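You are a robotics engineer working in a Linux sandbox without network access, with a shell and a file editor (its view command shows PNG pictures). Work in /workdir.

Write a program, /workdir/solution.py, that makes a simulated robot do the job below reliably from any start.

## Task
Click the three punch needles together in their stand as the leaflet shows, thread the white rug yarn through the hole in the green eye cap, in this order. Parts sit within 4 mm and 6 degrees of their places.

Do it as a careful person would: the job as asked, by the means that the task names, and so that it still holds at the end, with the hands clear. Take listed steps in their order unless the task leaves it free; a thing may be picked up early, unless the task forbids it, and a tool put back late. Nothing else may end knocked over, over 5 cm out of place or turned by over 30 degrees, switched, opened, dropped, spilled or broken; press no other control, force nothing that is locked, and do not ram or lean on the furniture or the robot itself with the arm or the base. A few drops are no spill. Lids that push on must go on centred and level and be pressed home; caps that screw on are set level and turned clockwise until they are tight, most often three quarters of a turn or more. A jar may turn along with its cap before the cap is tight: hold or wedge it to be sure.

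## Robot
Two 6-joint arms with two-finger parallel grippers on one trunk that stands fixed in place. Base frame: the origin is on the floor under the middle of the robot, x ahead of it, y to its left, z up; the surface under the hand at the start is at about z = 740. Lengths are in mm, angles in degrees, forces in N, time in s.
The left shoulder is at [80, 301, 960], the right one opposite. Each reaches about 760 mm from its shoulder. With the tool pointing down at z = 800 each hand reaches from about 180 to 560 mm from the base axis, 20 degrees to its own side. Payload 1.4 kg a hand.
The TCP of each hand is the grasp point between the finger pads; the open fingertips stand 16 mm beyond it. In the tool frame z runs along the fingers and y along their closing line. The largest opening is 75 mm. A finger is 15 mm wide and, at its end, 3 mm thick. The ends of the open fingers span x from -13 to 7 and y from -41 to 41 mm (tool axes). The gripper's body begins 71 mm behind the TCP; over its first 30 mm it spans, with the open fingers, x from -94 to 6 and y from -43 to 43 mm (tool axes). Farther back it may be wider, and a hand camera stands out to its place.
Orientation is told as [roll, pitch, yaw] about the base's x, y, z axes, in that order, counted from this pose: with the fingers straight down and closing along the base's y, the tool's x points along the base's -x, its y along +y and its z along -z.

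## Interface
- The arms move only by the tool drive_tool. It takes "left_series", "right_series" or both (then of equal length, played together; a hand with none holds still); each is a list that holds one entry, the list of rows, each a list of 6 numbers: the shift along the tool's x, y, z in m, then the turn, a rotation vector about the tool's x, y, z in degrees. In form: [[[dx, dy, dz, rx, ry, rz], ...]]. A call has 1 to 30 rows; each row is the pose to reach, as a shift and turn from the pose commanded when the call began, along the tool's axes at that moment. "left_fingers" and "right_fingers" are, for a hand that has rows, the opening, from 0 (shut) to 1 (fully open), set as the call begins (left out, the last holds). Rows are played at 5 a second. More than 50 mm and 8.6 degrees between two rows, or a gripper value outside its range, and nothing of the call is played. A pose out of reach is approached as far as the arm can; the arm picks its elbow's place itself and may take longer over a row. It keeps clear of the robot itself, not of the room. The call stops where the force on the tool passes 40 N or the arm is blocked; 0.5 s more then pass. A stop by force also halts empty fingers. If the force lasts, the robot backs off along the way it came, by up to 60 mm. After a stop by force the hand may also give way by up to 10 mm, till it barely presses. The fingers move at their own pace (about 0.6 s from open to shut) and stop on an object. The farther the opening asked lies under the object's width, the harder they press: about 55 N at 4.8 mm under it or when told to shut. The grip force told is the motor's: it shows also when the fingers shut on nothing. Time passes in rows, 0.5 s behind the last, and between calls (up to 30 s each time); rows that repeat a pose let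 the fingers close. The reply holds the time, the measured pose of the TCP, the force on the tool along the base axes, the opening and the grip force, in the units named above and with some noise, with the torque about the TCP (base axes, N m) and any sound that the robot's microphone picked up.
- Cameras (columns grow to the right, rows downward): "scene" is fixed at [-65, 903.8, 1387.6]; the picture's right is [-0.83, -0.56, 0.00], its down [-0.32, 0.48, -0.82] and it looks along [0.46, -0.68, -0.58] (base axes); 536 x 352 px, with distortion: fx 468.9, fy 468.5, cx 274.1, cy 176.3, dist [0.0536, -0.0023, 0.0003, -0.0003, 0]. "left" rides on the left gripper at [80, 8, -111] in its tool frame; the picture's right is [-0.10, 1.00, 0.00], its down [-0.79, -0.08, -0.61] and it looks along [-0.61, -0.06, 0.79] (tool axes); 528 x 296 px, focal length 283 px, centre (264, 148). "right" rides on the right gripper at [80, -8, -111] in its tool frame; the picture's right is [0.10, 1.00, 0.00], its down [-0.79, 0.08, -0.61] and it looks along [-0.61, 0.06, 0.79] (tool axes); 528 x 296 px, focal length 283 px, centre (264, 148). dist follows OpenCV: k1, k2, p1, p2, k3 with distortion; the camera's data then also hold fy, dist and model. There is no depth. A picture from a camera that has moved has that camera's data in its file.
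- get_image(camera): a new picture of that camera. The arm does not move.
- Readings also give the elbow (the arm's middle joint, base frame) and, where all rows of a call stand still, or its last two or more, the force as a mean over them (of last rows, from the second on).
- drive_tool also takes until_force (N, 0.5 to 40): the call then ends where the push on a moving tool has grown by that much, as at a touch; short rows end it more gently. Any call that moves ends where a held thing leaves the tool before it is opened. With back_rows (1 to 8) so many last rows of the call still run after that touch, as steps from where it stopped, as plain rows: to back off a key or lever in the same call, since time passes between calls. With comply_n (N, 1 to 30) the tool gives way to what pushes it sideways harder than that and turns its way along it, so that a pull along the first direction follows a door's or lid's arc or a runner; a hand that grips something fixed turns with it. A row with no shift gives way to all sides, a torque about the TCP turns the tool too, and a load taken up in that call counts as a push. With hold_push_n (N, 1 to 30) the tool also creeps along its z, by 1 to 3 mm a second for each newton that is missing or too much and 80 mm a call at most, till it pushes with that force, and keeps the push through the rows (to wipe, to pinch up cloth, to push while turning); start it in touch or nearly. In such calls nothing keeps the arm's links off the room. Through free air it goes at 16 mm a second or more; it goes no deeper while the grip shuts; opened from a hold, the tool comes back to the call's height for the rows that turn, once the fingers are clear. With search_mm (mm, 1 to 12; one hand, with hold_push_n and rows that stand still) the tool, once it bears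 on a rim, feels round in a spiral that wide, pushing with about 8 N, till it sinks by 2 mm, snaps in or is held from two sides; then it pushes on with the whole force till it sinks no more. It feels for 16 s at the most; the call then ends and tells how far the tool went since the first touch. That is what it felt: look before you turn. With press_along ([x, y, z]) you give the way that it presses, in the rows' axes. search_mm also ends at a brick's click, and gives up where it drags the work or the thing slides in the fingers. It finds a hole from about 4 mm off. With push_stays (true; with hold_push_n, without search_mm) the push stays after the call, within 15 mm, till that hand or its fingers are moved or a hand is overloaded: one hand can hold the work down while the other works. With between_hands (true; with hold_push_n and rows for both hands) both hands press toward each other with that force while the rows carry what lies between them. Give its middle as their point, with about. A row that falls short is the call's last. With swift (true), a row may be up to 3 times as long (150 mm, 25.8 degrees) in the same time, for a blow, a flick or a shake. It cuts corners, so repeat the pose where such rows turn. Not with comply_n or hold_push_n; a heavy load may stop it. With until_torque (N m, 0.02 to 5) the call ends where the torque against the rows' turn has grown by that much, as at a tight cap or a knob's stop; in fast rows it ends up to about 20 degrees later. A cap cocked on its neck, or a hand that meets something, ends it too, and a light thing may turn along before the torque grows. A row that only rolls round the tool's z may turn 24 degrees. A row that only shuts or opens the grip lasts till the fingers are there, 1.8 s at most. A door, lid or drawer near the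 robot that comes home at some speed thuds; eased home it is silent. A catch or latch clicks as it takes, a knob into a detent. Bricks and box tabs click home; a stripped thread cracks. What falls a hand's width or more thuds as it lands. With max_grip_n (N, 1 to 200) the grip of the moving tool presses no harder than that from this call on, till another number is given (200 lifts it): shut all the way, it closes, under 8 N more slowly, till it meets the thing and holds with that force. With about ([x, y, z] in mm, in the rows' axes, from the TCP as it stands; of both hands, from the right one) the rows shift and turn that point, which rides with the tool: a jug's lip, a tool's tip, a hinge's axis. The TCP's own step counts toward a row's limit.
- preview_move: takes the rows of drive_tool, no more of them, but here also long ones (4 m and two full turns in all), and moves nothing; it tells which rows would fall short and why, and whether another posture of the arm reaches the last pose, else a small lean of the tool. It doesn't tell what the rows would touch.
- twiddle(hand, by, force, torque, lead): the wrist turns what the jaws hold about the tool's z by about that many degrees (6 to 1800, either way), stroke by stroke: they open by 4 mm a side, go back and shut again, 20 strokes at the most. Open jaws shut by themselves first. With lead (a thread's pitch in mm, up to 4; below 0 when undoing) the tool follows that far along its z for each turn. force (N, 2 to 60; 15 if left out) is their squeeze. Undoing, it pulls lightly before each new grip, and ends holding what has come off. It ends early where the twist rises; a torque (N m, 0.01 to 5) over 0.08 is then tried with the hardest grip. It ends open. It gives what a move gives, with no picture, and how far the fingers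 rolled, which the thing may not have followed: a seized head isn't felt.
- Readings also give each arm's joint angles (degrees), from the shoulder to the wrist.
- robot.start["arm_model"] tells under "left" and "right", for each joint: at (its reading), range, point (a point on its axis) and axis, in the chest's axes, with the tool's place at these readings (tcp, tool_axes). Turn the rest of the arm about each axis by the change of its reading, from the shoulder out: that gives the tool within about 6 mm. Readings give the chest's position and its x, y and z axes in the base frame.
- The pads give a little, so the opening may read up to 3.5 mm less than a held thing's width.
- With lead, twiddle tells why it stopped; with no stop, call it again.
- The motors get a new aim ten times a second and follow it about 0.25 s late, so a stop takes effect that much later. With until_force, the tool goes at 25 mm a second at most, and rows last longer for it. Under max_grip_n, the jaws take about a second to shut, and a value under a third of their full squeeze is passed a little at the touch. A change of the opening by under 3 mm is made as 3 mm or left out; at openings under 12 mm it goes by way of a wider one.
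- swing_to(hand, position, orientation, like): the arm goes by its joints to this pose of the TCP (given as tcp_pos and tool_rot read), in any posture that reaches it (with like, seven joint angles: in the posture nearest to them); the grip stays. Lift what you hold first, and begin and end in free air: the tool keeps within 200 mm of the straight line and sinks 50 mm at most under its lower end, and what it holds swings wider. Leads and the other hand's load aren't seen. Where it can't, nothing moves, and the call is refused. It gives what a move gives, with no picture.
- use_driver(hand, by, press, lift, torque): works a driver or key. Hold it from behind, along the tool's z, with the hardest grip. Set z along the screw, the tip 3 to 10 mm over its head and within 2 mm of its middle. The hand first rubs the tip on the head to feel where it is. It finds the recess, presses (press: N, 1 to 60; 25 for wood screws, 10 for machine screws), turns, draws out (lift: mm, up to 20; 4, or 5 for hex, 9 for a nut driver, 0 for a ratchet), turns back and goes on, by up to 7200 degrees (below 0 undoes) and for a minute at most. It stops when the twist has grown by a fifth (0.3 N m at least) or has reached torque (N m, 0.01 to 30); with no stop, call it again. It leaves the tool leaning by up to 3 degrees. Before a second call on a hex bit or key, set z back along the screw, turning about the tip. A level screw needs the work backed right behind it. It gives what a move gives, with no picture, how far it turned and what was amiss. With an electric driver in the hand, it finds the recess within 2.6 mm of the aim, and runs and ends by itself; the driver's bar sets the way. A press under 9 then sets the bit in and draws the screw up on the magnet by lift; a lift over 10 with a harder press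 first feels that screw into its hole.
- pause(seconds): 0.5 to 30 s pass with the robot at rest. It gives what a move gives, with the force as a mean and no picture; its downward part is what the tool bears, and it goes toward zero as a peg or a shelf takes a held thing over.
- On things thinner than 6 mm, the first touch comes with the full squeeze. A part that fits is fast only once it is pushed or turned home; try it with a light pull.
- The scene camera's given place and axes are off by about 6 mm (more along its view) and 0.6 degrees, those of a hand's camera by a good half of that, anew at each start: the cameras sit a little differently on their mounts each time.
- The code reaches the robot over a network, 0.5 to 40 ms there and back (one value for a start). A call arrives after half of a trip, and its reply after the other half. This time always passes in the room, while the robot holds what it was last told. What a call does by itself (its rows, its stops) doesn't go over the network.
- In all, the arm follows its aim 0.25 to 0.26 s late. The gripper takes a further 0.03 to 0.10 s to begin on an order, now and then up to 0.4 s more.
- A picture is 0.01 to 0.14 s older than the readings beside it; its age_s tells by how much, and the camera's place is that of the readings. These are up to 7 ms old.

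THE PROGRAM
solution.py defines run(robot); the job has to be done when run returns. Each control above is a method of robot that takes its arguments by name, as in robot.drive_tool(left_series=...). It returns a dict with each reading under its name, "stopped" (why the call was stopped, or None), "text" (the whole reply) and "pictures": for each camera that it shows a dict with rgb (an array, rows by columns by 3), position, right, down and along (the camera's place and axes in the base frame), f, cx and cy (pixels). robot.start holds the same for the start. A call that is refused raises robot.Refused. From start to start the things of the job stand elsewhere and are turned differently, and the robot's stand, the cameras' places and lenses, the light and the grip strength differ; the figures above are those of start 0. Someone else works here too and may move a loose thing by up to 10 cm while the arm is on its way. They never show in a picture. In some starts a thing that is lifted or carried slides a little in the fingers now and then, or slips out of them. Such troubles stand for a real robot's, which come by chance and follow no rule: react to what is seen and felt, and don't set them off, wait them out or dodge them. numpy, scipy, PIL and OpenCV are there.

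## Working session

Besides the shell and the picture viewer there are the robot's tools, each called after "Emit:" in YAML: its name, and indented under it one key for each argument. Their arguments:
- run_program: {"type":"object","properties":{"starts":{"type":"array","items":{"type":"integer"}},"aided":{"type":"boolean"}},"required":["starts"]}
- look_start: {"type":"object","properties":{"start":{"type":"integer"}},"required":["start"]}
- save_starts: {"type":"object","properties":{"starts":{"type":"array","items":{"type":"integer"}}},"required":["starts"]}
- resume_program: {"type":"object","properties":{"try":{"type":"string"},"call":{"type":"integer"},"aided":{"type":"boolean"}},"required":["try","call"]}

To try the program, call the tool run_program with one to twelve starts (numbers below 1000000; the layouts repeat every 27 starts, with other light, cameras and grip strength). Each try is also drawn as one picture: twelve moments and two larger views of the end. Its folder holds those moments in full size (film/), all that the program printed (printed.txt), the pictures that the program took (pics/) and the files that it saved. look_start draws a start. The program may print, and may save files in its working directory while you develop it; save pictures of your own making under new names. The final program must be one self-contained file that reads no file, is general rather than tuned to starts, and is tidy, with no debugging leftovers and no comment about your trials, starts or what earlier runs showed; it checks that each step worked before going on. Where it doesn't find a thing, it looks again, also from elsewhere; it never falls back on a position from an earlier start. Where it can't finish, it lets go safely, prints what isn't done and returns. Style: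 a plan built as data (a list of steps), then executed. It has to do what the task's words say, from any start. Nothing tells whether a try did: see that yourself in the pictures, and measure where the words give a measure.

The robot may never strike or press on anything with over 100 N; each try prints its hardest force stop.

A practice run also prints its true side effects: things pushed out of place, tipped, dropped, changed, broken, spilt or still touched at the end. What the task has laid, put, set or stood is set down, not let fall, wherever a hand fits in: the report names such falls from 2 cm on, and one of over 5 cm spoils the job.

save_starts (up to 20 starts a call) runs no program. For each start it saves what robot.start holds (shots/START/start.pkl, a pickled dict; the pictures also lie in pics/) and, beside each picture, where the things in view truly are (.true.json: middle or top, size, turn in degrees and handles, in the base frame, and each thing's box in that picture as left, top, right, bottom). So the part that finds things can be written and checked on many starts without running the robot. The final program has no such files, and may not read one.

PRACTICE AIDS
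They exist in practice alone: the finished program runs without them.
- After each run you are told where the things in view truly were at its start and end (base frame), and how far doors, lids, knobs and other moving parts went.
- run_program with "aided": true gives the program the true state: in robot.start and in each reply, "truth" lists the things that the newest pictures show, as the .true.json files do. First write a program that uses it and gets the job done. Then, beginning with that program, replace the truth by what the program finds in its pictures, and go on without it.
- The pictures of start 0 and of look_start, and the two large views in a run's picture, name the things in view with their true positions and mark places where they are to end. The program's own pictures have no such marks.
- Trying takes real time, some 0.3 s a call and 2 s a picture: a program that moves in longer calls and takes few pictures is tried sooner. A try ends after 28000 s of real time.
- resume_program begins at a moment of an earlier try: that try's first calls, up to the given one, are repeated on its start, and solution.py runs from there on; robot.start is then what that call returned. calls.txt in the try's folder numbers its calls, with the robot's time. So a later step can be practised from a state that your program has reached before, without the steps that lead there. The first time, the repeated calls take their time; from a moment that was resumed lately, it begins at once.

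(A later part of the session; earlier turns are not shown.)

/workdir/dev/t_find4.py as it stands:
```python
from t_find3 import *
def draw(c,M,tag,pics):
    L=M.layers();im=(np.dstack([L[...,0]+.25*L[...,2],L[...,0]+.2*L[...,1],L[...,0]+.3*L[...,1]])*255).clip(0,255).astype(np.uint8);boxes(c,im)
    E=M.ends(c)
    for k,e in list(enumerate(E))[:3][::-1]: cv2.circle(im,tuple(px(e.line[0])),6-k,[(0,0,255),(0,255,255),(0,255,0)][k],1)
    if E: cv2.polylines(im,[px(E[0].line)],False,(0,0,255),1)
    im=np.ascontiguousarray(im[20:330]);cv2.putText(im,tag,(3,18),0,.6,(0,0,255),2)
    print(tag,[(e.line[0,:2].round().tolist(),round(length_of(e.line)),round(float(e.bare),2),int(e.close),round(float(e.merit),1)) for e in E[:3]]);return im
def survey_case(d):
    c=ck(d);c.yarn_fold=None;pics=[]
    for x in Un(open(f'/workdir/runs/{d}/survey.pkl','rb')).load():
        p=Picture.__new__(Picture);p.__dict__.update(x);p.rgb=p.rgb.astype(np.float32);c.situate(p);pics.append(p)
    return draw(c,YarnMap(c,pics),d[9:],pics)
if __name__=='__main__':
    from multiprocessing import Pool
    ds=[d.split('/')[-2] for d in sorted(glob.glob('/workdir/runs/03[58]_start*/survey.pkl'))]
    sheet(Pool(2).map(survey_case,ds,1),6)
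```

View /workdir/v/m.png

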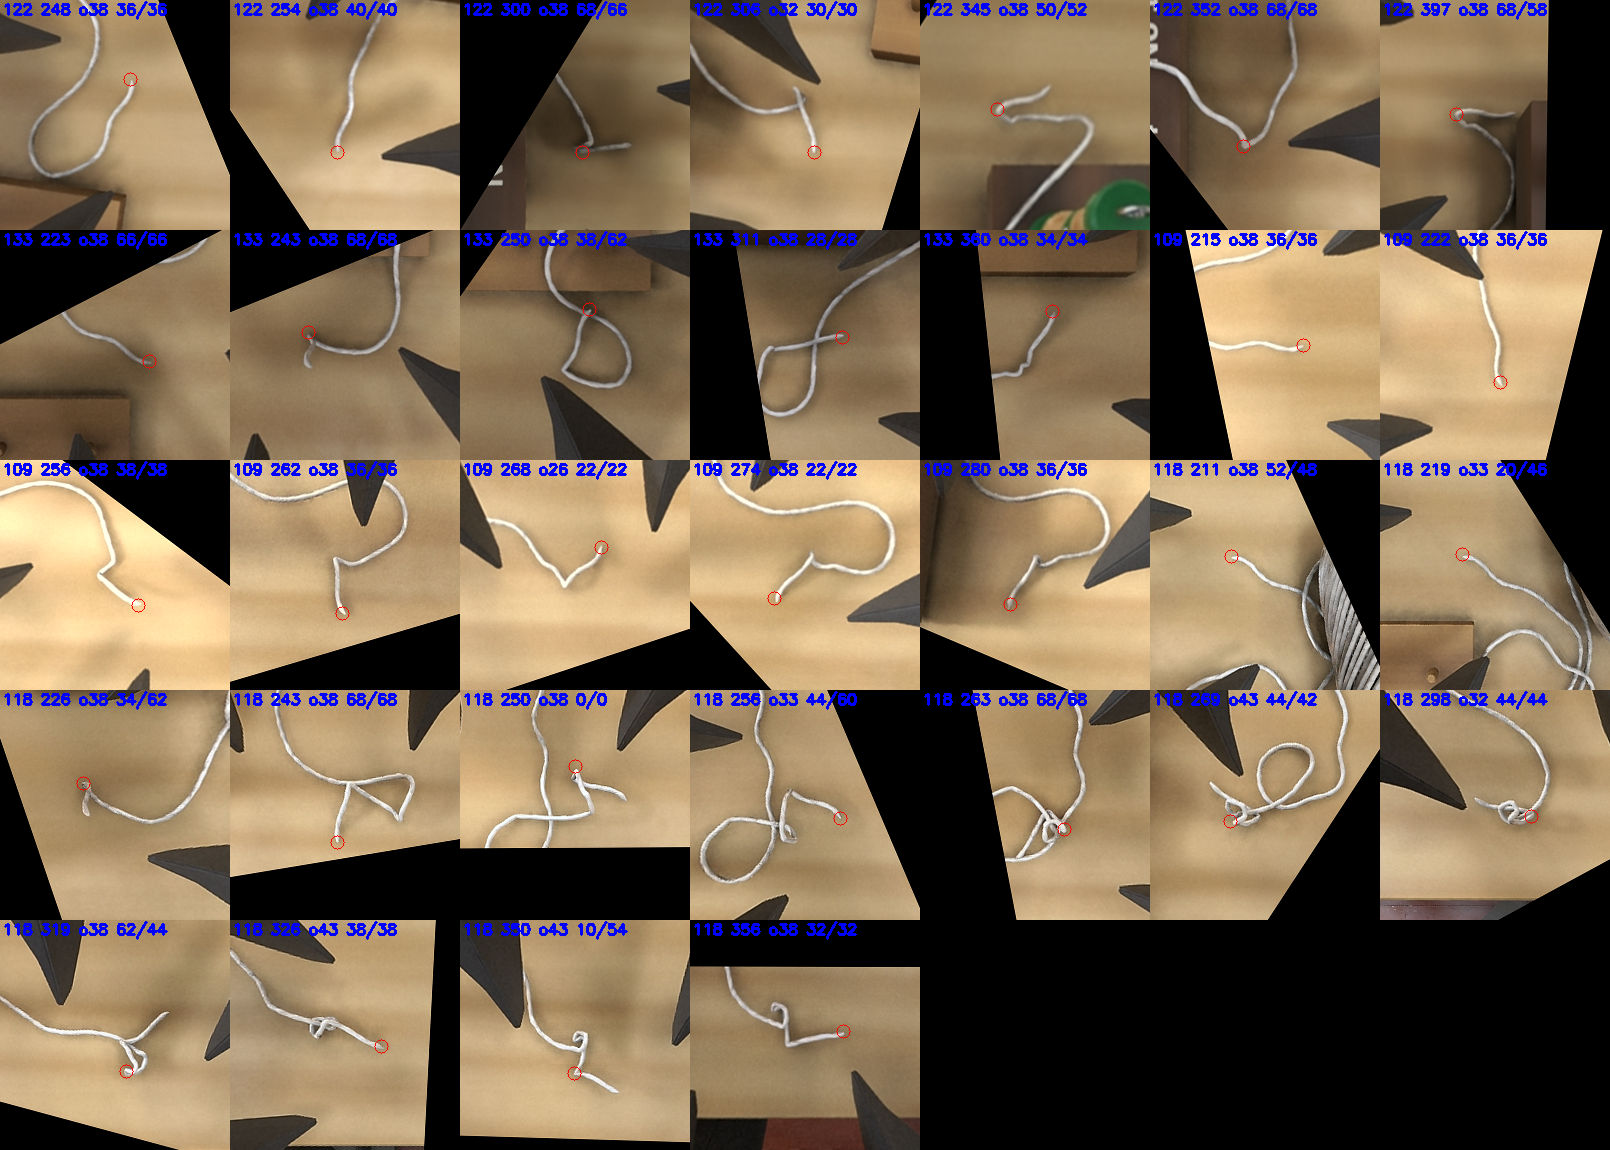

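```bash
cd /workdir; for d in runs/039_* runs/040_* runs/041_*; do echo -n "$(basename $d): "; grep -hE "^ *(>hand_over|take (left|right)|pull |through [0-9]+ |PRINT Could not (draw|see))" $d/log.txt | sed -E 's/>hand_over.*/HO/; s/take (.)[a-z]+ ([0-9.]+).*/t\1\2/; s/pull (.)[a-z]+ ([0-9]+) \[(.*)\]/p\1(\3)/; s/through [0-9]+ None.*/N/; s/through [0-9]+ \[\(([0-9]+).*capyaw (\S+).*/L\1@\2/; s/through [0-9]+ \[\(([0-9]+).*/L\1/; s/PRINT.*/FAIL/; s/\.( |\))/\1/g' | tr -s ' \n' ' ' | cut -c1-230; echo; done | grep -v '^$'
```

```text
039_start54:  HO tl0.99 pl( 91 -7 -37) L54@-80 tl0.62 tr0.6 pl( 81 9 -32) L70@-79 L70@-81 
039_start57:  HO tl0.98 pl(-92 -26 12) L70@125 L70@125 
039_start58:  HO tl0.94 pl(-91 -38 -16) L70@-167 L70@-167 
039_start59:  HO tl1.0 pl(-92 -38 -17) L70@-93 L70@-93 
039_start60:  HO tl0.99 pl(-94 -40 -0) L70@91 L68@91 
039_start61:  HO tl0.98 pl(-97 -21 16) L70@-94 L60@-94 
039_start63:  HO tl1.0 pl(-97 -25 7) L48@-88 tl0.62 tr0.22 pl(-88 -41 9) L70@-88 L70@-88 
039_start64:  HO tl0.88 pl(103 -5 -19) L70@147 L70@160 
039_start66:  HO tl0.98 pl(-92 47 -10) L70@92 L70@92 
039_start68: 
039_start76:  HO tl1.0 pl(-91 -38 -28) N N N N N FAIL 
039_start78: 
040_start100:  HO tl0.99 pl(-101 -16 18) L70@89 L70@89 
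040_start102:  HO tl0.89 pl(-99 -22 14) L70@-72 L70@-88 
040_start104:  HO tl0.98 pl(103 -5 -11) L70@177 L70@-180 
040_start107:  HO tr0.0 L28@84 tl0.99 tr0.0 pl( 96 -15 -30) L70@84 L70@84 
040_start68:  HO tl0.18 pl( 95 -26 -52) L70@4 L70@4 L66@4 L70@4 
040_start78:  HO tl0.95 pl(-92 -36 -6) L70@-88 L66@-88 
040_start82: 
040_start89: 
040_start92:  HO tl0.99 pl(-90 -39 -15) L70@90 L64@90 
040_start96:  HO tl1.0 pl(-96 -17 15) L70@90 L70@90 
040_start97:  HO tl0.99 pl(-93 34 -13) L70@-85 L70@-85 
040_start98:  HO tl1.0 pl(-99 18 18) L70@89 N L48@89 
041_start109:  HO tl0.81 pl(100 2 -23) L70@173 L70@173 
041_start110:  HO tr0.41 pr(-96 -48 -1) L70@176 L70@176 
041_start116:  HO tl0.94 pl( 95 4 -40) L66@78 L70@75 
041_start118: 
041_start121:  HO tl0.0 L70@-15 L40@-15 FAIL L38@-15 tl0.98 tr0.96 pl( 97 6 -24) L70@-15 L70@-17 
041_start122:  HO tl0.26 pl( 88 1 -44) N N N N N FAIL 
041_start123:  HO tl1.0 pl(-98 -34 0) L70@90 L70@90 
041_start124:  HO tl0.82 pl(-90 44 -16) N L70@-87 L70@-85 
041_start126:  HO tl1.0 pl(-84 -40 -30) L70@92 L70@89 
041_start128:  HO tr0.79 pr(-97 -36 15) L70@-163 L70@-163 
041_start133:  HO tr0.06 N N N N N FAIL HO tl0.93 pl(-100 -11 -7) L50@-18 tl0.21 tr0.0 pl(-76 -16 -52) L42@-18 tl0.0 tr0.0 
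041_start134:  HO tr0.0 L26@85 tl1.0 tr0.0 pl( 93 6 -34) L70@84 L70@84 
```

```bash
cd /workdir; cat dev/t_find7.py | head -40; grep -n "^def \|^class " src/p1*.py | tr '\n' ' '; grep -n "def unit" -A3 src/p1*.py; grep -n "def frame_along" -A8 src/p1*.py
```

```text
from t_find4 import *
d='038_start37';c0=ck(d);c0.yarn_fold=None;pics=[]
for x in Un(open(f'/workdir/runs/{d}/survey.pkl','rb')).load():
    p=Picture.__new__(Picture);p.__dict__.update(x);p.rgb=p.rgb.astype(np.float32);c0.situate(p);pics.append(p)
M=YarnMap(c0,pics);a=draw(c0,M,d[9:],pics)
cv2.imwrite('/workdir/v/m.png',cv2.resize(a,None,fx=2,fy=2))
for e in M.ends(c0)[:10]: print(e.line[0].round(),e.line[-1].round(),round(length_of(e.line)),round(e.bare,2),round(e.merit,2))
print(pos(M.skein))
E=M.ends(c0);print(E[0].line[::3,:2].round().tolist());print(E[2].line[:40:3,:2].round().tolist())
15:def unit(v): 20:def norm(v): 24:def wrap(angle, period=360.0): 28:def about(axis, degrees): 40:def turn(rotvec): 48:def turn_of(R): 53:def turn_onto(a, b): 60:def angle_between(a, b): 64:def heading(degrees): 69:def bearing(v): 73:def frame_along(axis): 80:def pose(R, p): 87:def rot(T): 91:def pos(T): 95:def spin(R, v): 99:def inverse(T): 104:def carry(T, points): 112:def shifted(T, v): 116:def rolled(place, degrees): 120:def nudge(v): 126:def offset_of(reference, T): 132:def both_ways(*values): 136:def at(x=0.0, y=0.0, z=0.0): 140:def blend(A, B, fractions): 146:def told_rotation(roll_pitch_yaw): 150:def arm_base(hand): 154:def arm_chain(hand, q): 167:def forward(hand, q): 171:def jacobian(hand, q): 178:def weight_torques(hand, q): 191:def solve_joints(hand, T): 211:def joint_room(q): 15:def unit(v):
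16-    v = np.asarray(v, float)
17-    return v / np.maximum(np.linalg.norm(v, axis=-1, keepdims=True), 1e-12)
18-
73:def frame_along(axis):
74-    """Rotations whose z is the given axis and whose x is level."""
75-    z = unit(axis)
76-    x = unit(np.cross(UP, z + [0, -1e-9, 0]))
77-    return np.stack([x, np.cross(z, x), z], -1)
78-
79-
80-def pose(R, p):
81-    R, p = np.asarray(R, float), np.asarray(p, float)
```

```bash
cd /workdir && ls src && wc -l src/* && cat src/pc*
```

```text
p0_head.py
p1_geom.py
p2_room.py
p3_sight.py
p4_things.py
p5_belief.py
p6_arm.py
p7_cell.py
p8_a_furniture.py
p8_survey.py
p9_grasps.py
pa_steps.py
pb_yarn.py
pc_thread.py
pd_plan.py
    14 src/p0_head.py
   215 src/p1_geom.py
   125 src/p2_room.py
   328 src/p3_sight.py
    91 src/p4_things.py
   132 src/p5_belief.py
   189 src/p6_arm.py
   310 src/p7_cell.py
   150 src/p8_a_furniture.py
   365 src/p8_survey.py
   259 src/p9_grasps.py
   383 src/pa_steps.py
   283 src/pb_yarn.py
   473 src/pc_thread.py
   143 src/pd_plan.py
  3460 total
# ---------------------------------------------------------------- taking the yarn off the table

YARN_OUT, YARN_OPENING = 38.0, 14.0  # how much of its end stands out before the fingers, and their opening round it
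SQUARE, ASKEW = np.array([30, 24, 7]), np.array([42, 34, 10])  # limits to the angles of a pinch: for threading, for moving the yarn


def frame_toward(way):
    """The attitude of a tool that points down with its x along a direction."""
    return frame_along(way)[..., [2, 0, 1]] * [1, -1, -1]


def offering(attitudes, point, spot):
    """Tool poses that bring a point of the tool to a spot."""
    return pose(attitudes, spot - spin(attitudes, point))


def pinching(spots, ways, angles=np.zeros(3)):
    """Tool poses with the fingertips on the table at spots and with x along directions, but for some angles."""
    attitudes = frame_toward(ways) @ about(2, angles[..., 0]) @ about(1, angles[..., 1]) @ about(0, angles[..., 2])
    rise, bank = attitudes[..., 2, :1], attitudes[..., 2, 1:2]
    toward_low_corner = np.clip(20 * rise, -5, 5)
    lift = 0.5 + 7 * np.abs(rise) - toward_low_corner * rise + (YARN_OPENING / 2 + 3) * np.abs(bank)
    return offering(attitudes, FINGER_TIP.mean(0) - toward_low_corner * [1, 0, 0], spots * [1, 1, 0] + (TABLE + lift) * UP)


def yarn_root(pitch):
    """In the tool frame, where pinched yarn leaves the fingers, with x along it and z up from the table."""
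    return inverse(pinching(np.zeros(3), heading(0), np.array([0, pitch, 0]))) @ at(8, 0, YARN_LEVEL)


STRAIGHT_END = carry(yarn_root(0), np.arange(0, YARN_OUT, YARN_STEP)[:, None] * [1, 0, 0])


@dataclass
class Pinch:
    """A way to pinch the yarn off the table."""
    hand: str
    out: float  # how far from its end
    side: int  # the end then stands out on this side of the tool's x
    angles: np.ndarray  # the tool's turn from the yarn's direction, its pitch and its roll
    score: float
    leash: float = 0.0  # so far from the skein it may be carried
    tail: float = 0.0  # about so much yarn then hangs from the fingers


def pinch_at(line, out, side, angles):
    front, back = point_along(line, [out, out + 14])
    return pinching((front + back) / 2, side * (front - back), angles)


def pinch_ease(cell, hand, tools):
    return np.minimum(ease(cell, hand, from_above(shifted(tools, 3.5 * UP)), YARN_OPENING, cell.shapes()) / 0.6, 1)


def plan_pinch(cell, hand, out, side, limits):
    """The best way for a hand to pinch the yarn at a place, as squarely as its reach allows."""
    angles = cell.rng.uniform(-1, 1, (300, 3)) * limits * np.minimum(np.linspace(0, 2, 300), 1)[:, None]
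    scores = pinch_ease(cell, hand, pinch_at(cell.yarn, out, side, angles)) / (1 + norm(angles / [40, 22, 6]) ** 2)
    own, spots = point_along(cell.yarn, out + np.arange(-9.0, 24, 2)), cell.yarn_map.spots(0.5)
    strays = np.sum((norm(spots - own[8]) < 10) & (norm(spots[:, None] - own).min(-1) > 4.5))
    return Pinch(hand, out, side, angles[scores.argmax()], scores.max() / (1 + (strays / 2) ** 2))


def level_end(cell, picture):
    """The yarn from the fingers to its tip, in the tool frame, as if it stood out level."""
    root = yarn_root(cell.pinch.angles[1])
    place, directions = cell.arms[cell.yarn_hand].tool @ root, np.arange(-80.0, 81, 5)
    shown = plain_evidence(picture, pos(place))

    def value(points):
        return shown(carry(place, points))

    direction = directions[value(heading(directions)[:, None] * np.arange(2.0, 11)[:, None]).mean(-1).argmax()]
    return carry(root, follow_strand(value, np.zeros(3), direction, YARN_STEP, LONGEST_RUN))


def held_end(cell, pictures, expected):
    """The yarn from the fingers to its tip, in the tool frame, from several pictures."""
    tool = cell.arms[cell.yarn_hand].tool
    root = tool @ yarn_root(cell.pinch.angles[1])
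    value = agreement(cell, pictures, carry(root, [15, 0, 0]))
    starts, off = patch(pos(root), rot(root)[:, 0], 3)
    return carry(inverse(tool), trace_yarn(value, starts, 0.15 * off**2, rot(root)[:, 0], 60, expected))


def feel_table(arm, target, heights, free):
    """Lower the fingertips through some heights until they bear on the table; gives the last of them."""
    for height in heights:
        arm.creep(target(height), FINGER_TIP.mean(0), rows=3)
        arm.hold_still(3)
        if height < 0 and arm.force[2] > max(4.5, free + 2):
            break
    return height


def pinch_yarn(cell, pinch):
    """Pinch the yarn off the table; tells whether it has come along.

    Jaws that lean rise off the table as they shut, so they are set down once more on the way.
    """
    hand, arm = pinch.hand, cell.arms[pinch.hand]

    def target(height):
        return shifted(pinch_at(cell.yarn, pinch.out, pinch.side, pinch.angles), height * UP)

    cell.park(OTHER[hand])
    arm.set_fingers(YARN_OPENING)
    cell.go(hand, arm.joints_for(target(35)))
    cell.yarn = realign(cell.look(hand), cell.yarn, pinch.out)
    arm.slide(target(7))
    arm.settle(target(6), FINGER_TIP.mean(0), 1.2)
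    arm.hold_still(3)
    free = arm.force[2]
    height = feel_table(arm, target, (3, 1, -0.5, -2, -3.5, -5, -6.5, -8, -10), free)
    if abs(pinch.angles[2]) > 3:
        arm.set_fingers(6)
        feel_table(arm, target, height - np.array([1.5, 2.5, 3.5]), free + 1)
    arm.set_fingers(0)
    arm.hold_still(2)
    cell.yarn_hand, cell.pinch, cell.held = hand, pinch, STRAIGHT_END
    arm.slide(target(HOVER))
    first = level_end(cell, cell.look(hand))
    arm.slide(max((arm.tool @ at(0, side, -10) for side in (-15, 15)),
                  key=lambda tool: np.nan_to_num(cell.room(hand, arm.joints_for(tool), cell.obstacles(hand)), nan=-99)))
    cell.held, longer = sorted((first, level_end(cell, cell.look(hand))), key=len)  # what lies behind it moves between the two
    if len(cell.held) < 5 or norm(cell.held[4] - longer[4]) > 5:
        arm.slide(target(8))
        arm.bumps.append(arm.tool)
        cell.yarn_hand = None
        let_go(cell, hand, YARN_OPENING)
    return cell.yarn_hand is not None


def lay_yarn(cell):
    """Lay the held yarn down where its end can be taken for the eye.

    A short end is drawn forward to straighten what follows it; a long one is let down tip first.
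    """
    hand, skein, pinch = cell.yarn_hand, pos(cell.furniture["skein"][0].place), cell.pinch
    arm, spots, extra = cell.arms[hand], free_spots(cell, 4000, 55), max(pinch.tail, length_of(cell.held)) - YARN_OUT
    ways = heading(bearing(spots - skein) + cell.rng.uniform(-65, 65, len(spots)))
    places = pinching(spots - max(extra, 0) * ways, pinch.side * ways, pinch.angles * [0, 1, 0])
    starts = shifted(places, 8 * UP + (extra * (ways + UP) if extra > 20 else -50 * ways))
    feeds = {other: plan_feed(cell, other, STRAIGHT_END)[0] for other in HANDS}
    scores = np.max([both(pinch_ease(cell, other, pinching(spots, ways)), feeds[other]) for other in HANDS], 0) + 0.02
    scores = np.minimum(scores, np.minimum(pinch_ease(cell, hand, places), pinch_ease(cell, hand, starts)))
    reach, travel = norm(pos(starts) - skein), (pos(starts) - pos(arm.tool)) * [1, 1, 0]
    scores *= (2 + np.sum(unit(travel) * ways, -1)) / (1 + (reach / pinch.leash) ** 10 + (150 / reach) ** 3 + norm(travel) / 1000)
    if not scores.any():
        raise Trouble("there is no place to lay the yarn")
    best = scores.argmax()
    cell.go(hand, arm.joints_for(shifted(starts[best], HOVER * UP)), 20.0)
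    arm.slide(starts[best], shifted(places[best], 4 * UP))
    cell.yarn = spots[best] * [1, 1, 0] + YARN_LEVEL * UP + np.arange(YARN_OUT, -40, -4)[:, None] * ways[best]
    cell.yarn_hand, cell.yarn_fold = None, carry(places[best], FINGER_TIP.mean(0))
    let_go(cell, hand, YARN_OPENING)
    back_off(cell, hand)


def fit_to_feed(held):
    return 0.6 * YARN_OUT < length_of(held) < 1.23 * YARN_OUT and norm(held[-1] - held[0]) > 0.75 * length_of(held)


def pinch_to_feed(cell, feeds, wanted):
    """The best pinch near the end for a hand that can go on to the eye with it, if that is as easy as wanted."""
    outs = np.unique(np.minimum(YARN_OUT + np.array([-5, 0, 5]), length_of(cell.yarn) - 10))
    pinch = max((plan_pinch(cell, hand, out, 1, SQUARE) for hand in HANDS for out in outs),
                key=lambda way: both(way.score, feeds[way.hand]) / (1 + abs(way.out - YARN_OUT) / 25))
    return pinch if pinch.out > 0.75 * YARN_OUT and both(pinch.score, feeds[pinch.hand]) > wanted else None


def pinch_to_move(cell):
    """The best pinch for moving the yarn to a better place, if there is any."""
    outs = np.unique(np.minimum([YARN_OUT, 55, 75, 110, 160, 220], length_of(cell.yarn) - 10))
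    pinch = max((plan_pinch(cell, *way, ASKEW) for way in itertools.product(HANDS, outs, (1, -1))),
                key=lambda way: min(way.score, 0.6) / (way.out + 30))
    return pinch if pinch.score > 0 else None


def take_yarn(cell):
    """Take the yarn near its end with a hand that can bring it to the eye, if need be by way of a better place.

    Where its end cannot be found or reached, its outermost part is moved.
    """
    if cell.yarn_hand or cell.threaded is not None:
        return
    feeds = {hand: plan_feed(cell, hand, STRAIGHT_END)[0] for hand in HANDS}
    for relays_left in (3, 2, 1, 0):
        with cell.supposing([LOOSE_YARN]):
            free = find_yarn(cell)
        direct = free and pinch_to_feed(cell, feeds, min(EASY_ENOUGH, 0.4 * max(feeds.values())) if relays_left else 0)
        pinch = direct or free and pinch_to_move(cell)
        if not pinch:
            cell.yarn, free = cell.yarn_map.outermost(cell), False
            if not (pinch := pinch_to_move(cell)):
                break
        lies = norm(point_along(cell.yarn, pinch.out) - pos(cell.furniture["skein"][0].place))
        pinch.leash, pinch.tail = max(lies + 30, 0.7 * free * (YARN_LENGTH - pinch.out)), pinch.out if free else 140
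        if pinch_yarn(cell, pinch):
            cell.yarn, cell.yarn_map = None, YarnMap(cell)
            if direct and fit_to_feed(cell.held):
                return
            lay_yarn(cell)
    raise Trouble("the end of the yarn cannot be taken")


# ---------------------------------------------------------------- threading the eye

YARN_PAD = np.array([-2.0, 0, 10])  # where the fingers take an end that stands free
STAND_OFF = 20.0  # the held end is looked at so far before the eye
RETREAT = at(-3, 0, -27)  # the way in which opened fingers leave the yarn
ENOUGH_THROUGH, WANTED_THROUGH = 54.0, 115.0  # a shorter end may be pulled back by the weight of the rest


def eye_of(cell):
    """The middle of the eye, with x along its hole."""
    return cell.place(EYED) @ at(z=EYE_CENTRE)


def eye_shapes(cell, thickness=2.0):
    return [cell.shape(EYED), Box(eye_of(cell), np.array([thickness, 2 * EYE_RADIUS + 2, 2 * EYE_RADIUS + 2]))]


def scatter_about(rng, frames, limits, count):
    """Random attitudes, turned from frames about their z, y and x in turn by at most the limits."""
    z, y, x = (rng.uniform(-1, 1, (count, 3)) * limits).T
    return frames @ about(2, z) @ about(1, y) @ about(0, x)


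def slant_of(attitudes, held, way):
    """How far the tip of a held end and the whole of it point off a direction."""
    tip, whole = (angle_between(spin(attitudes, held[-1] - held[k]), way) for k in (-5, 0))
    return np.hypot(0.8 * tip, 0.6 * whole)


def beyond_eye(cell, tool, held):
    """The part of a held end that has passed the eye."""
    line = carry(tool, held)
    return line[norm(line - pos(eye_of(cell))).argmin():]


def plan_take(cell, hand, far, count=4000):
    """The score and the tool pose of the best way to pinch an end that has come through the eye."""
    spots, rng = cell.rng.integers(3, min(len(far) - 1, 18), count), cell.rng
    along = unit(far[spots + 1] - far[spots - 2])
    attitudes = scatter_about(rng, scatter_about(rng, frame_toward(along), (0, 0, 100), count), (30, 65, 0), count)
    tools = offering(attitudes @ about(2, rng.choice([0, 180], count)), YARN_PAD, far[spots])
    stations = np.array([tools @ at(z=-30), tools, shifted(tools, 15 * unit(far[4] - far[0]))])
    scores = ease(cell, hand, stations, YARN_OPENING, cell.shapes([EYED, "yarn end"]), eye_shapes(cell, 6.0))
    scores *= np.minimum(1, (len(far) - 1 - spots) * YARN_STEP / 9) * (1 - np.abs(np.sum(attitudes[..., 1] * along, -1)))
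    return scores.max(), tools[scores.argmax()]


def plan_hand_over(cell, feeder, tool, held, count=4000):
    """The same while the feeding hand still holds the yarn."""
    places = (tool, tool @ RETREAT)
    with cell.supposing([shape for T in places for shape in arm_shapes(feeder, cell.arms[feeder].joints_for(T), T, 8)]):
        return plan_take(cell, OTHER[feeder], beyond_eye(cell, tool, held), count)


def plan_feed(cell, hand, held, seen_at=None):
    """The score, direction and attitude of the best way to push an end, held as given, into the eye.

    Yarn that comes from the side of its skein turns the needle least, and the other hand should have room to take it.
    An end that was seen in some attitude of the tool keeps its shape best where it droops the same way.
    """
    eye, offers = eye_of(cell), [(0, None, None)]
    from_skein = unit((pos(eye) - pos(cell.furniture["skein"][0].place)) * [1, 1, 0])
    for way in (rot(eye)[:, 0], -rot(eye)[:, 0]):
        attitudes = scatter_about(cell.rng, frame_toward(way), (45, 40, 125), 6000)
        attitudes = attitudes[slant_of(attitudes, held, way) < 35]
        inside = offering(attitudes, held[2], pos(eye))
        stations = np.array([offering(attitudes, held[-1], pos(eye) - STAND_OFF * way), inside, inside @ RETREAT])
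        scores = ease(cell, hand, stations, 3.0, cell.shapes([EYED]), eye_shapes(cell)) * (0.65 + 0.35 * way @ from_skein)
        scores *= np.minimum(1 - attitudes[:, 2, 2] / 1.3, 1) / (1 + (slant_of(attitudes, held, way) / 20) ** 2)
        if seen_at is not None:
            scores /= 1 + (angle_between(attitudes[:, 2], seen_at[2]) / 35) ** 2
        for side in (-1, 1):
            for k in np.argsort(-scores * (side * attitudes[..., 2] @ np.cross(UP, way) > 0))[:1]:
                if 0.5 * max(offer[0] for offer in offers) < scores[k]:
                    taking = plan_hand_over(cell, hand, inside[k], held, 1500)[0]
                    offers.append((scores[k] * min(0.55 + 1.5 * taking, 1), way, attitudes[k]))
    return max(offers, key=lambda offer: offer[0])


def push_in(cell, attitude, way):
    """Creep with the held end into the eye; a step at the ring that goes astray is taken again."""
    arm, eye, depth = cell.arms[cell.yarn_hand], pos(eye_of(cell)), -2.5

    def station(depth):
        point = point_along(cell.held[::-1], depth)
        return offering(attitude, point, eye + min(depth, 0) * way + np.clip(depth / 10 - 1, 0, 1.5) * UP), point

    arm.slide(station(-7)[0], pace=4)
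    for _ in range(10):
        arm.settle(*station(depth), 1.1, LAX)
        arm.creep(*station(depth + 5), LAX, 2)
        depth += 5 * (norm(np.cross(arm.miss(*station(depth + 5))[:3], way)) < 2)
        if depth > 5:
            break
    for depth in np.linspace(depth, length_of(cell.held[3:]), 4)[1:]:
        arm.settle(*station(depth), 2.2, (STRICT + LAX) / 2)


def feed_yarn(cell):
    """Push the held end into the eye as far as the fingers can go."""
    if cell.threaded is not None:
        return
    hand = cell.yarn_hand
    arm, watcher, way, attitude, length = cell.arms[hand], OTHER[hand], None, None, length_of(cell.held)

    def target(point, before):
        return offering(attitude, point, pos(eye_of(cell)) - before * way)

    def measure(spots):
        """The held end as it is now, and whether the eye is where it is believed to be."""
        inside = target(cell.held[2], 0)
        keep_off, pictures = arm_shapes(hand, arm.joints_for(inside), inside, 0), [cell.look(hand)]
        for count in (2, 1, 1):
            pictures = watch(cell, carry(arm.tool, spots), way, (watcher,), pictures, count, keep_off)
            if abs(length_of(line := held_end(cell, pictures, length)) - length) < 7:
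                break
        found, missed = tally(pictures, EYED)
        return line, found > 2 * missed

    for attempt in range(6):
        if way is None or slant_of(attitude, cell.held, way) > 35:
            _, way, attitude = plan_feed(cell, hand, cell.held, None if way is None else attitude)
            if way is None:
                break
            cell.park(watcher)
            cell.go(hand, arm.joints_for(shifted(target(cell.held[-1], STAND_OFF), 15 * UP)), 20.0)
        cell.look(hand)
        arm.slide(target(cell.held[-1], STAND_OFF))
        held, _ = measure(cell.held[[2, len(cell.held) // 2, -1]])
        if not fit_to_feed(held):
            if attempt >= 2:
                break
            way = None
            continue
        cell.held = held
        if slant_of(attitude, held, way) > 35:
            continue
        push_in(cell, attitude, way)
        seen, steady = measure(held[[4, len(held) // 2, -1]])
        ahead = carry(inverse(pose(frame_toward(way), pos(eye_of(cell)))), carry(arm.tool, seen))
        if steady and ahead[-1, 0] > 0.4 * length_of(held) and norm(ahead - [3, 0, 0]).min() < 5:
            cell.threaded, cell.held = way, seen
            return
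        arm.slide(target(held[-1], STAND_OFF), pace=5)
        if not steady:
            cell.belief.loosen(EYED, (3, 3, 0, 2, 2, 0))
        way = None if read_eye(cell, EYED, (watcher,)) else way
    cell.park(watcher)
    lay_yarn(cell)
    raise Trouble("the yarn does not go into the eye")


def leave_yarn(cell, hand):
    """Let go of the yarn near the eye and back away from it."""
    arm = cell.arms[hand]
    arm.set_fingers(8)
    if cell.yarn_hand == hand:
        cell.yarn_hand = None
    arm.slide(arm.tool @ RETREAT, pace=5)
    back_off(cell, hand)
    cell.park(hand)


def through_eye(cell, pictures):
    """The runs of yarn from the eye to its tip and toward its skein; None unless it passes through the hole."""
    eye = pos(eye_of(cell)) - 1.5 * UP
    value = agreement(cell, pictures, eye)
    starts = 1.5 * np.array([node for node in itertools.product(range(-2, 3), repeat=3) if np.dot(node, node) < 6])
    first = trace_yarn(value, eye + starts, 0.03 * norm(starts) ** 2, cell.threaded, 90)
    if len(first) < 6:
        return None
    runs = [first, trace_yarn(value, first[:1], np.zeros(1), first[0] - first[3], 30)]
    if len(runs[1]) < 6 or norm(runs[0][4] - runs[1][4]) < 13 or norm((runs[0][4] + runs[1][4]) / 2 - eye) > 5:
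        return None
    runs.sort(key=lambda run: -unit(run[4] - run[0]) @ cell.threaded - 0.8 * (length_of(run) < 50))
    return runs if length_of(runs[1]) > 44 else None


def hanging_end(cell):
    """The end of the yarn behind the eye, once no hand holds it; the arms keep off both runs from then on."""
    way, pictures = cell.threaded, []
    for across in (way, np.cross(UP, way), way):
        pictures += watch(cell, pos(eye_of(cell)) + np.array([[-10], [10], [25]]) * way, across, HANDS, [], 3)
        if runs := through_eye(cell, pictures[-3:]) or len(pictures) > 3 and through_eye(cell, pictures):
            for name, run in zip(("yarn end", "yarn"), runs):
                cell.furniture[name] = [Rod(start, end, 2) for start, end in zip(run[3::4], [*run[7::4], run[-1]])]
            return runs[0]
    if not any(EYED in picture.found for picture in pictures):
        check_place(cell, EYED)
    cell.threaded = None
    cell.furniture.update({"yarn end": [], "yarn": []})
    raise Trouble("the yarn is not in the eye")


def plan_pull(cell, hand, wanted):
    """The end pose of the best way for a pinching hand to draw the yarn on by a length, along the hole if it can."""
    count, rng, tool, eye = 2500, cell.rng, cell.arms[hand].tool, pos(eye_of(cell))
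    aside, slope, share = rng.uniform(-70, 70, count), rng.uniform(-0.8, 0.2, count), rng.uniform(0.2, 1, count)
    pad, bend = carry(tool, YARN_PAD), rng.normal(size=(count, 3)) * 20
    ends = eye + (norm(pad - eye) + share * wanted)[:, None] * unit(heading(bearing(cell.threaded) + aside) + slope[:, None] * UP)
    stations = [offering(turn(f * bend) @ rot(tool), YARN_PAD, pad + f * (ends - pad)) for f in (0.2, 0.45, 0.7, 1)]
    scores = ease(cell, hand, np.array([*stations, stations[-1] @ RETREAT]), 6.0,
                  cell.shapes([EYED, "yarn", "yarn end"]), eye_shapes(cell))
    scores *= share**2 / (1 + (aside / 40) ** 2 + (slope + 0.3) ** 2 + (norm(bend) / 100) ** 2)
    if not scores.any():
        raise Trouble("there is no room to draw the yarn on")
    return stations[-1][scores.argmax()]


def take_end(cell, hand, tool):
    """Pinch the end behind the eye with a hand at a pose."""
    arm, grasp = cell.arms[hand], inverse(eye_of(cell)) @ tool
    arm.set_fingers(YARN_OPENING)
    cell.go(hand, arm.joints_for(tool @ at(z=-30)))
    for short in (10, 0):
        cell.look(hand)
        arm.slide(eye_of(cell) @ grasp @ at(z=-short), pace=5)
    for farther in (0, 3.5):
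        arm.settle(shifted(eye_of(cell) @ grasp, farther * cell.threaded), YARN_PAD, 1.2, LAX)
        arm.set_fingers(0)
        if arm.gap < 0.7:
            cell.yarn_hand = hand
            return
        arm.set_fingers(YARN_OPENING)
    raise Trouble("the fingers catch the eye along with the yarn")


def pull_end(cell, hand, far):
    cell.arms[hand].slide(plan_pull(cell, hand, WANTED_THROUGH - length_of(far)), pace=5)
    leave_yarn(cell, hand)


def hand_over(cell):
    """Have the other hand take the end and draw it on before the feeding hand lets go, if there is room for both."""
    feeder = cell.yarn_hand
    tool = cell.arms[feeder].tool
    far = beyond_eye(cell, tool, cell.held)
    score, taking = plan_hand_over(cell, feeder, tool, cell.held)
    if score > 0.08:
        take_end(cell, OTHER[feeder], taking)
    leave_yarn(cell, feeder)
    if cell.yarn_hand:
        pull_end(cell, cell.yarn_hand, far)


def draw_yarn(cell):
    """Take the end behind the eye and draw it on until it hangs there by itself."""
    if cell.yarn_hand:
        hand_over(cell)
    for _ in range(4):
        far = hanging_end(cell)
        if length_of(far) > ENOUGH_THROUGH:
            return
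        (score, tool), hand = max(((plan_take(cell, hand, far), hand) for hand in HANDS), key=lambda offer: offer[0][0])
        if score <= 0:
            square_eye(cell, EYED)
            continue
        cell.park(OTHER[hand])
        take_end(cell, hand, tool)
        pull_end(cell, hand, far)
    raise Trouble("the yarn cannot be drawn far enough through the eye")


def check_yarn(cell):
    """See that the yarn still hangs in the eye."""
    if length_of(hanging_end(cell)) < 0.75 * ENOUGH_THROUGH:
        raise Trouble("the yarn has slid back")
```

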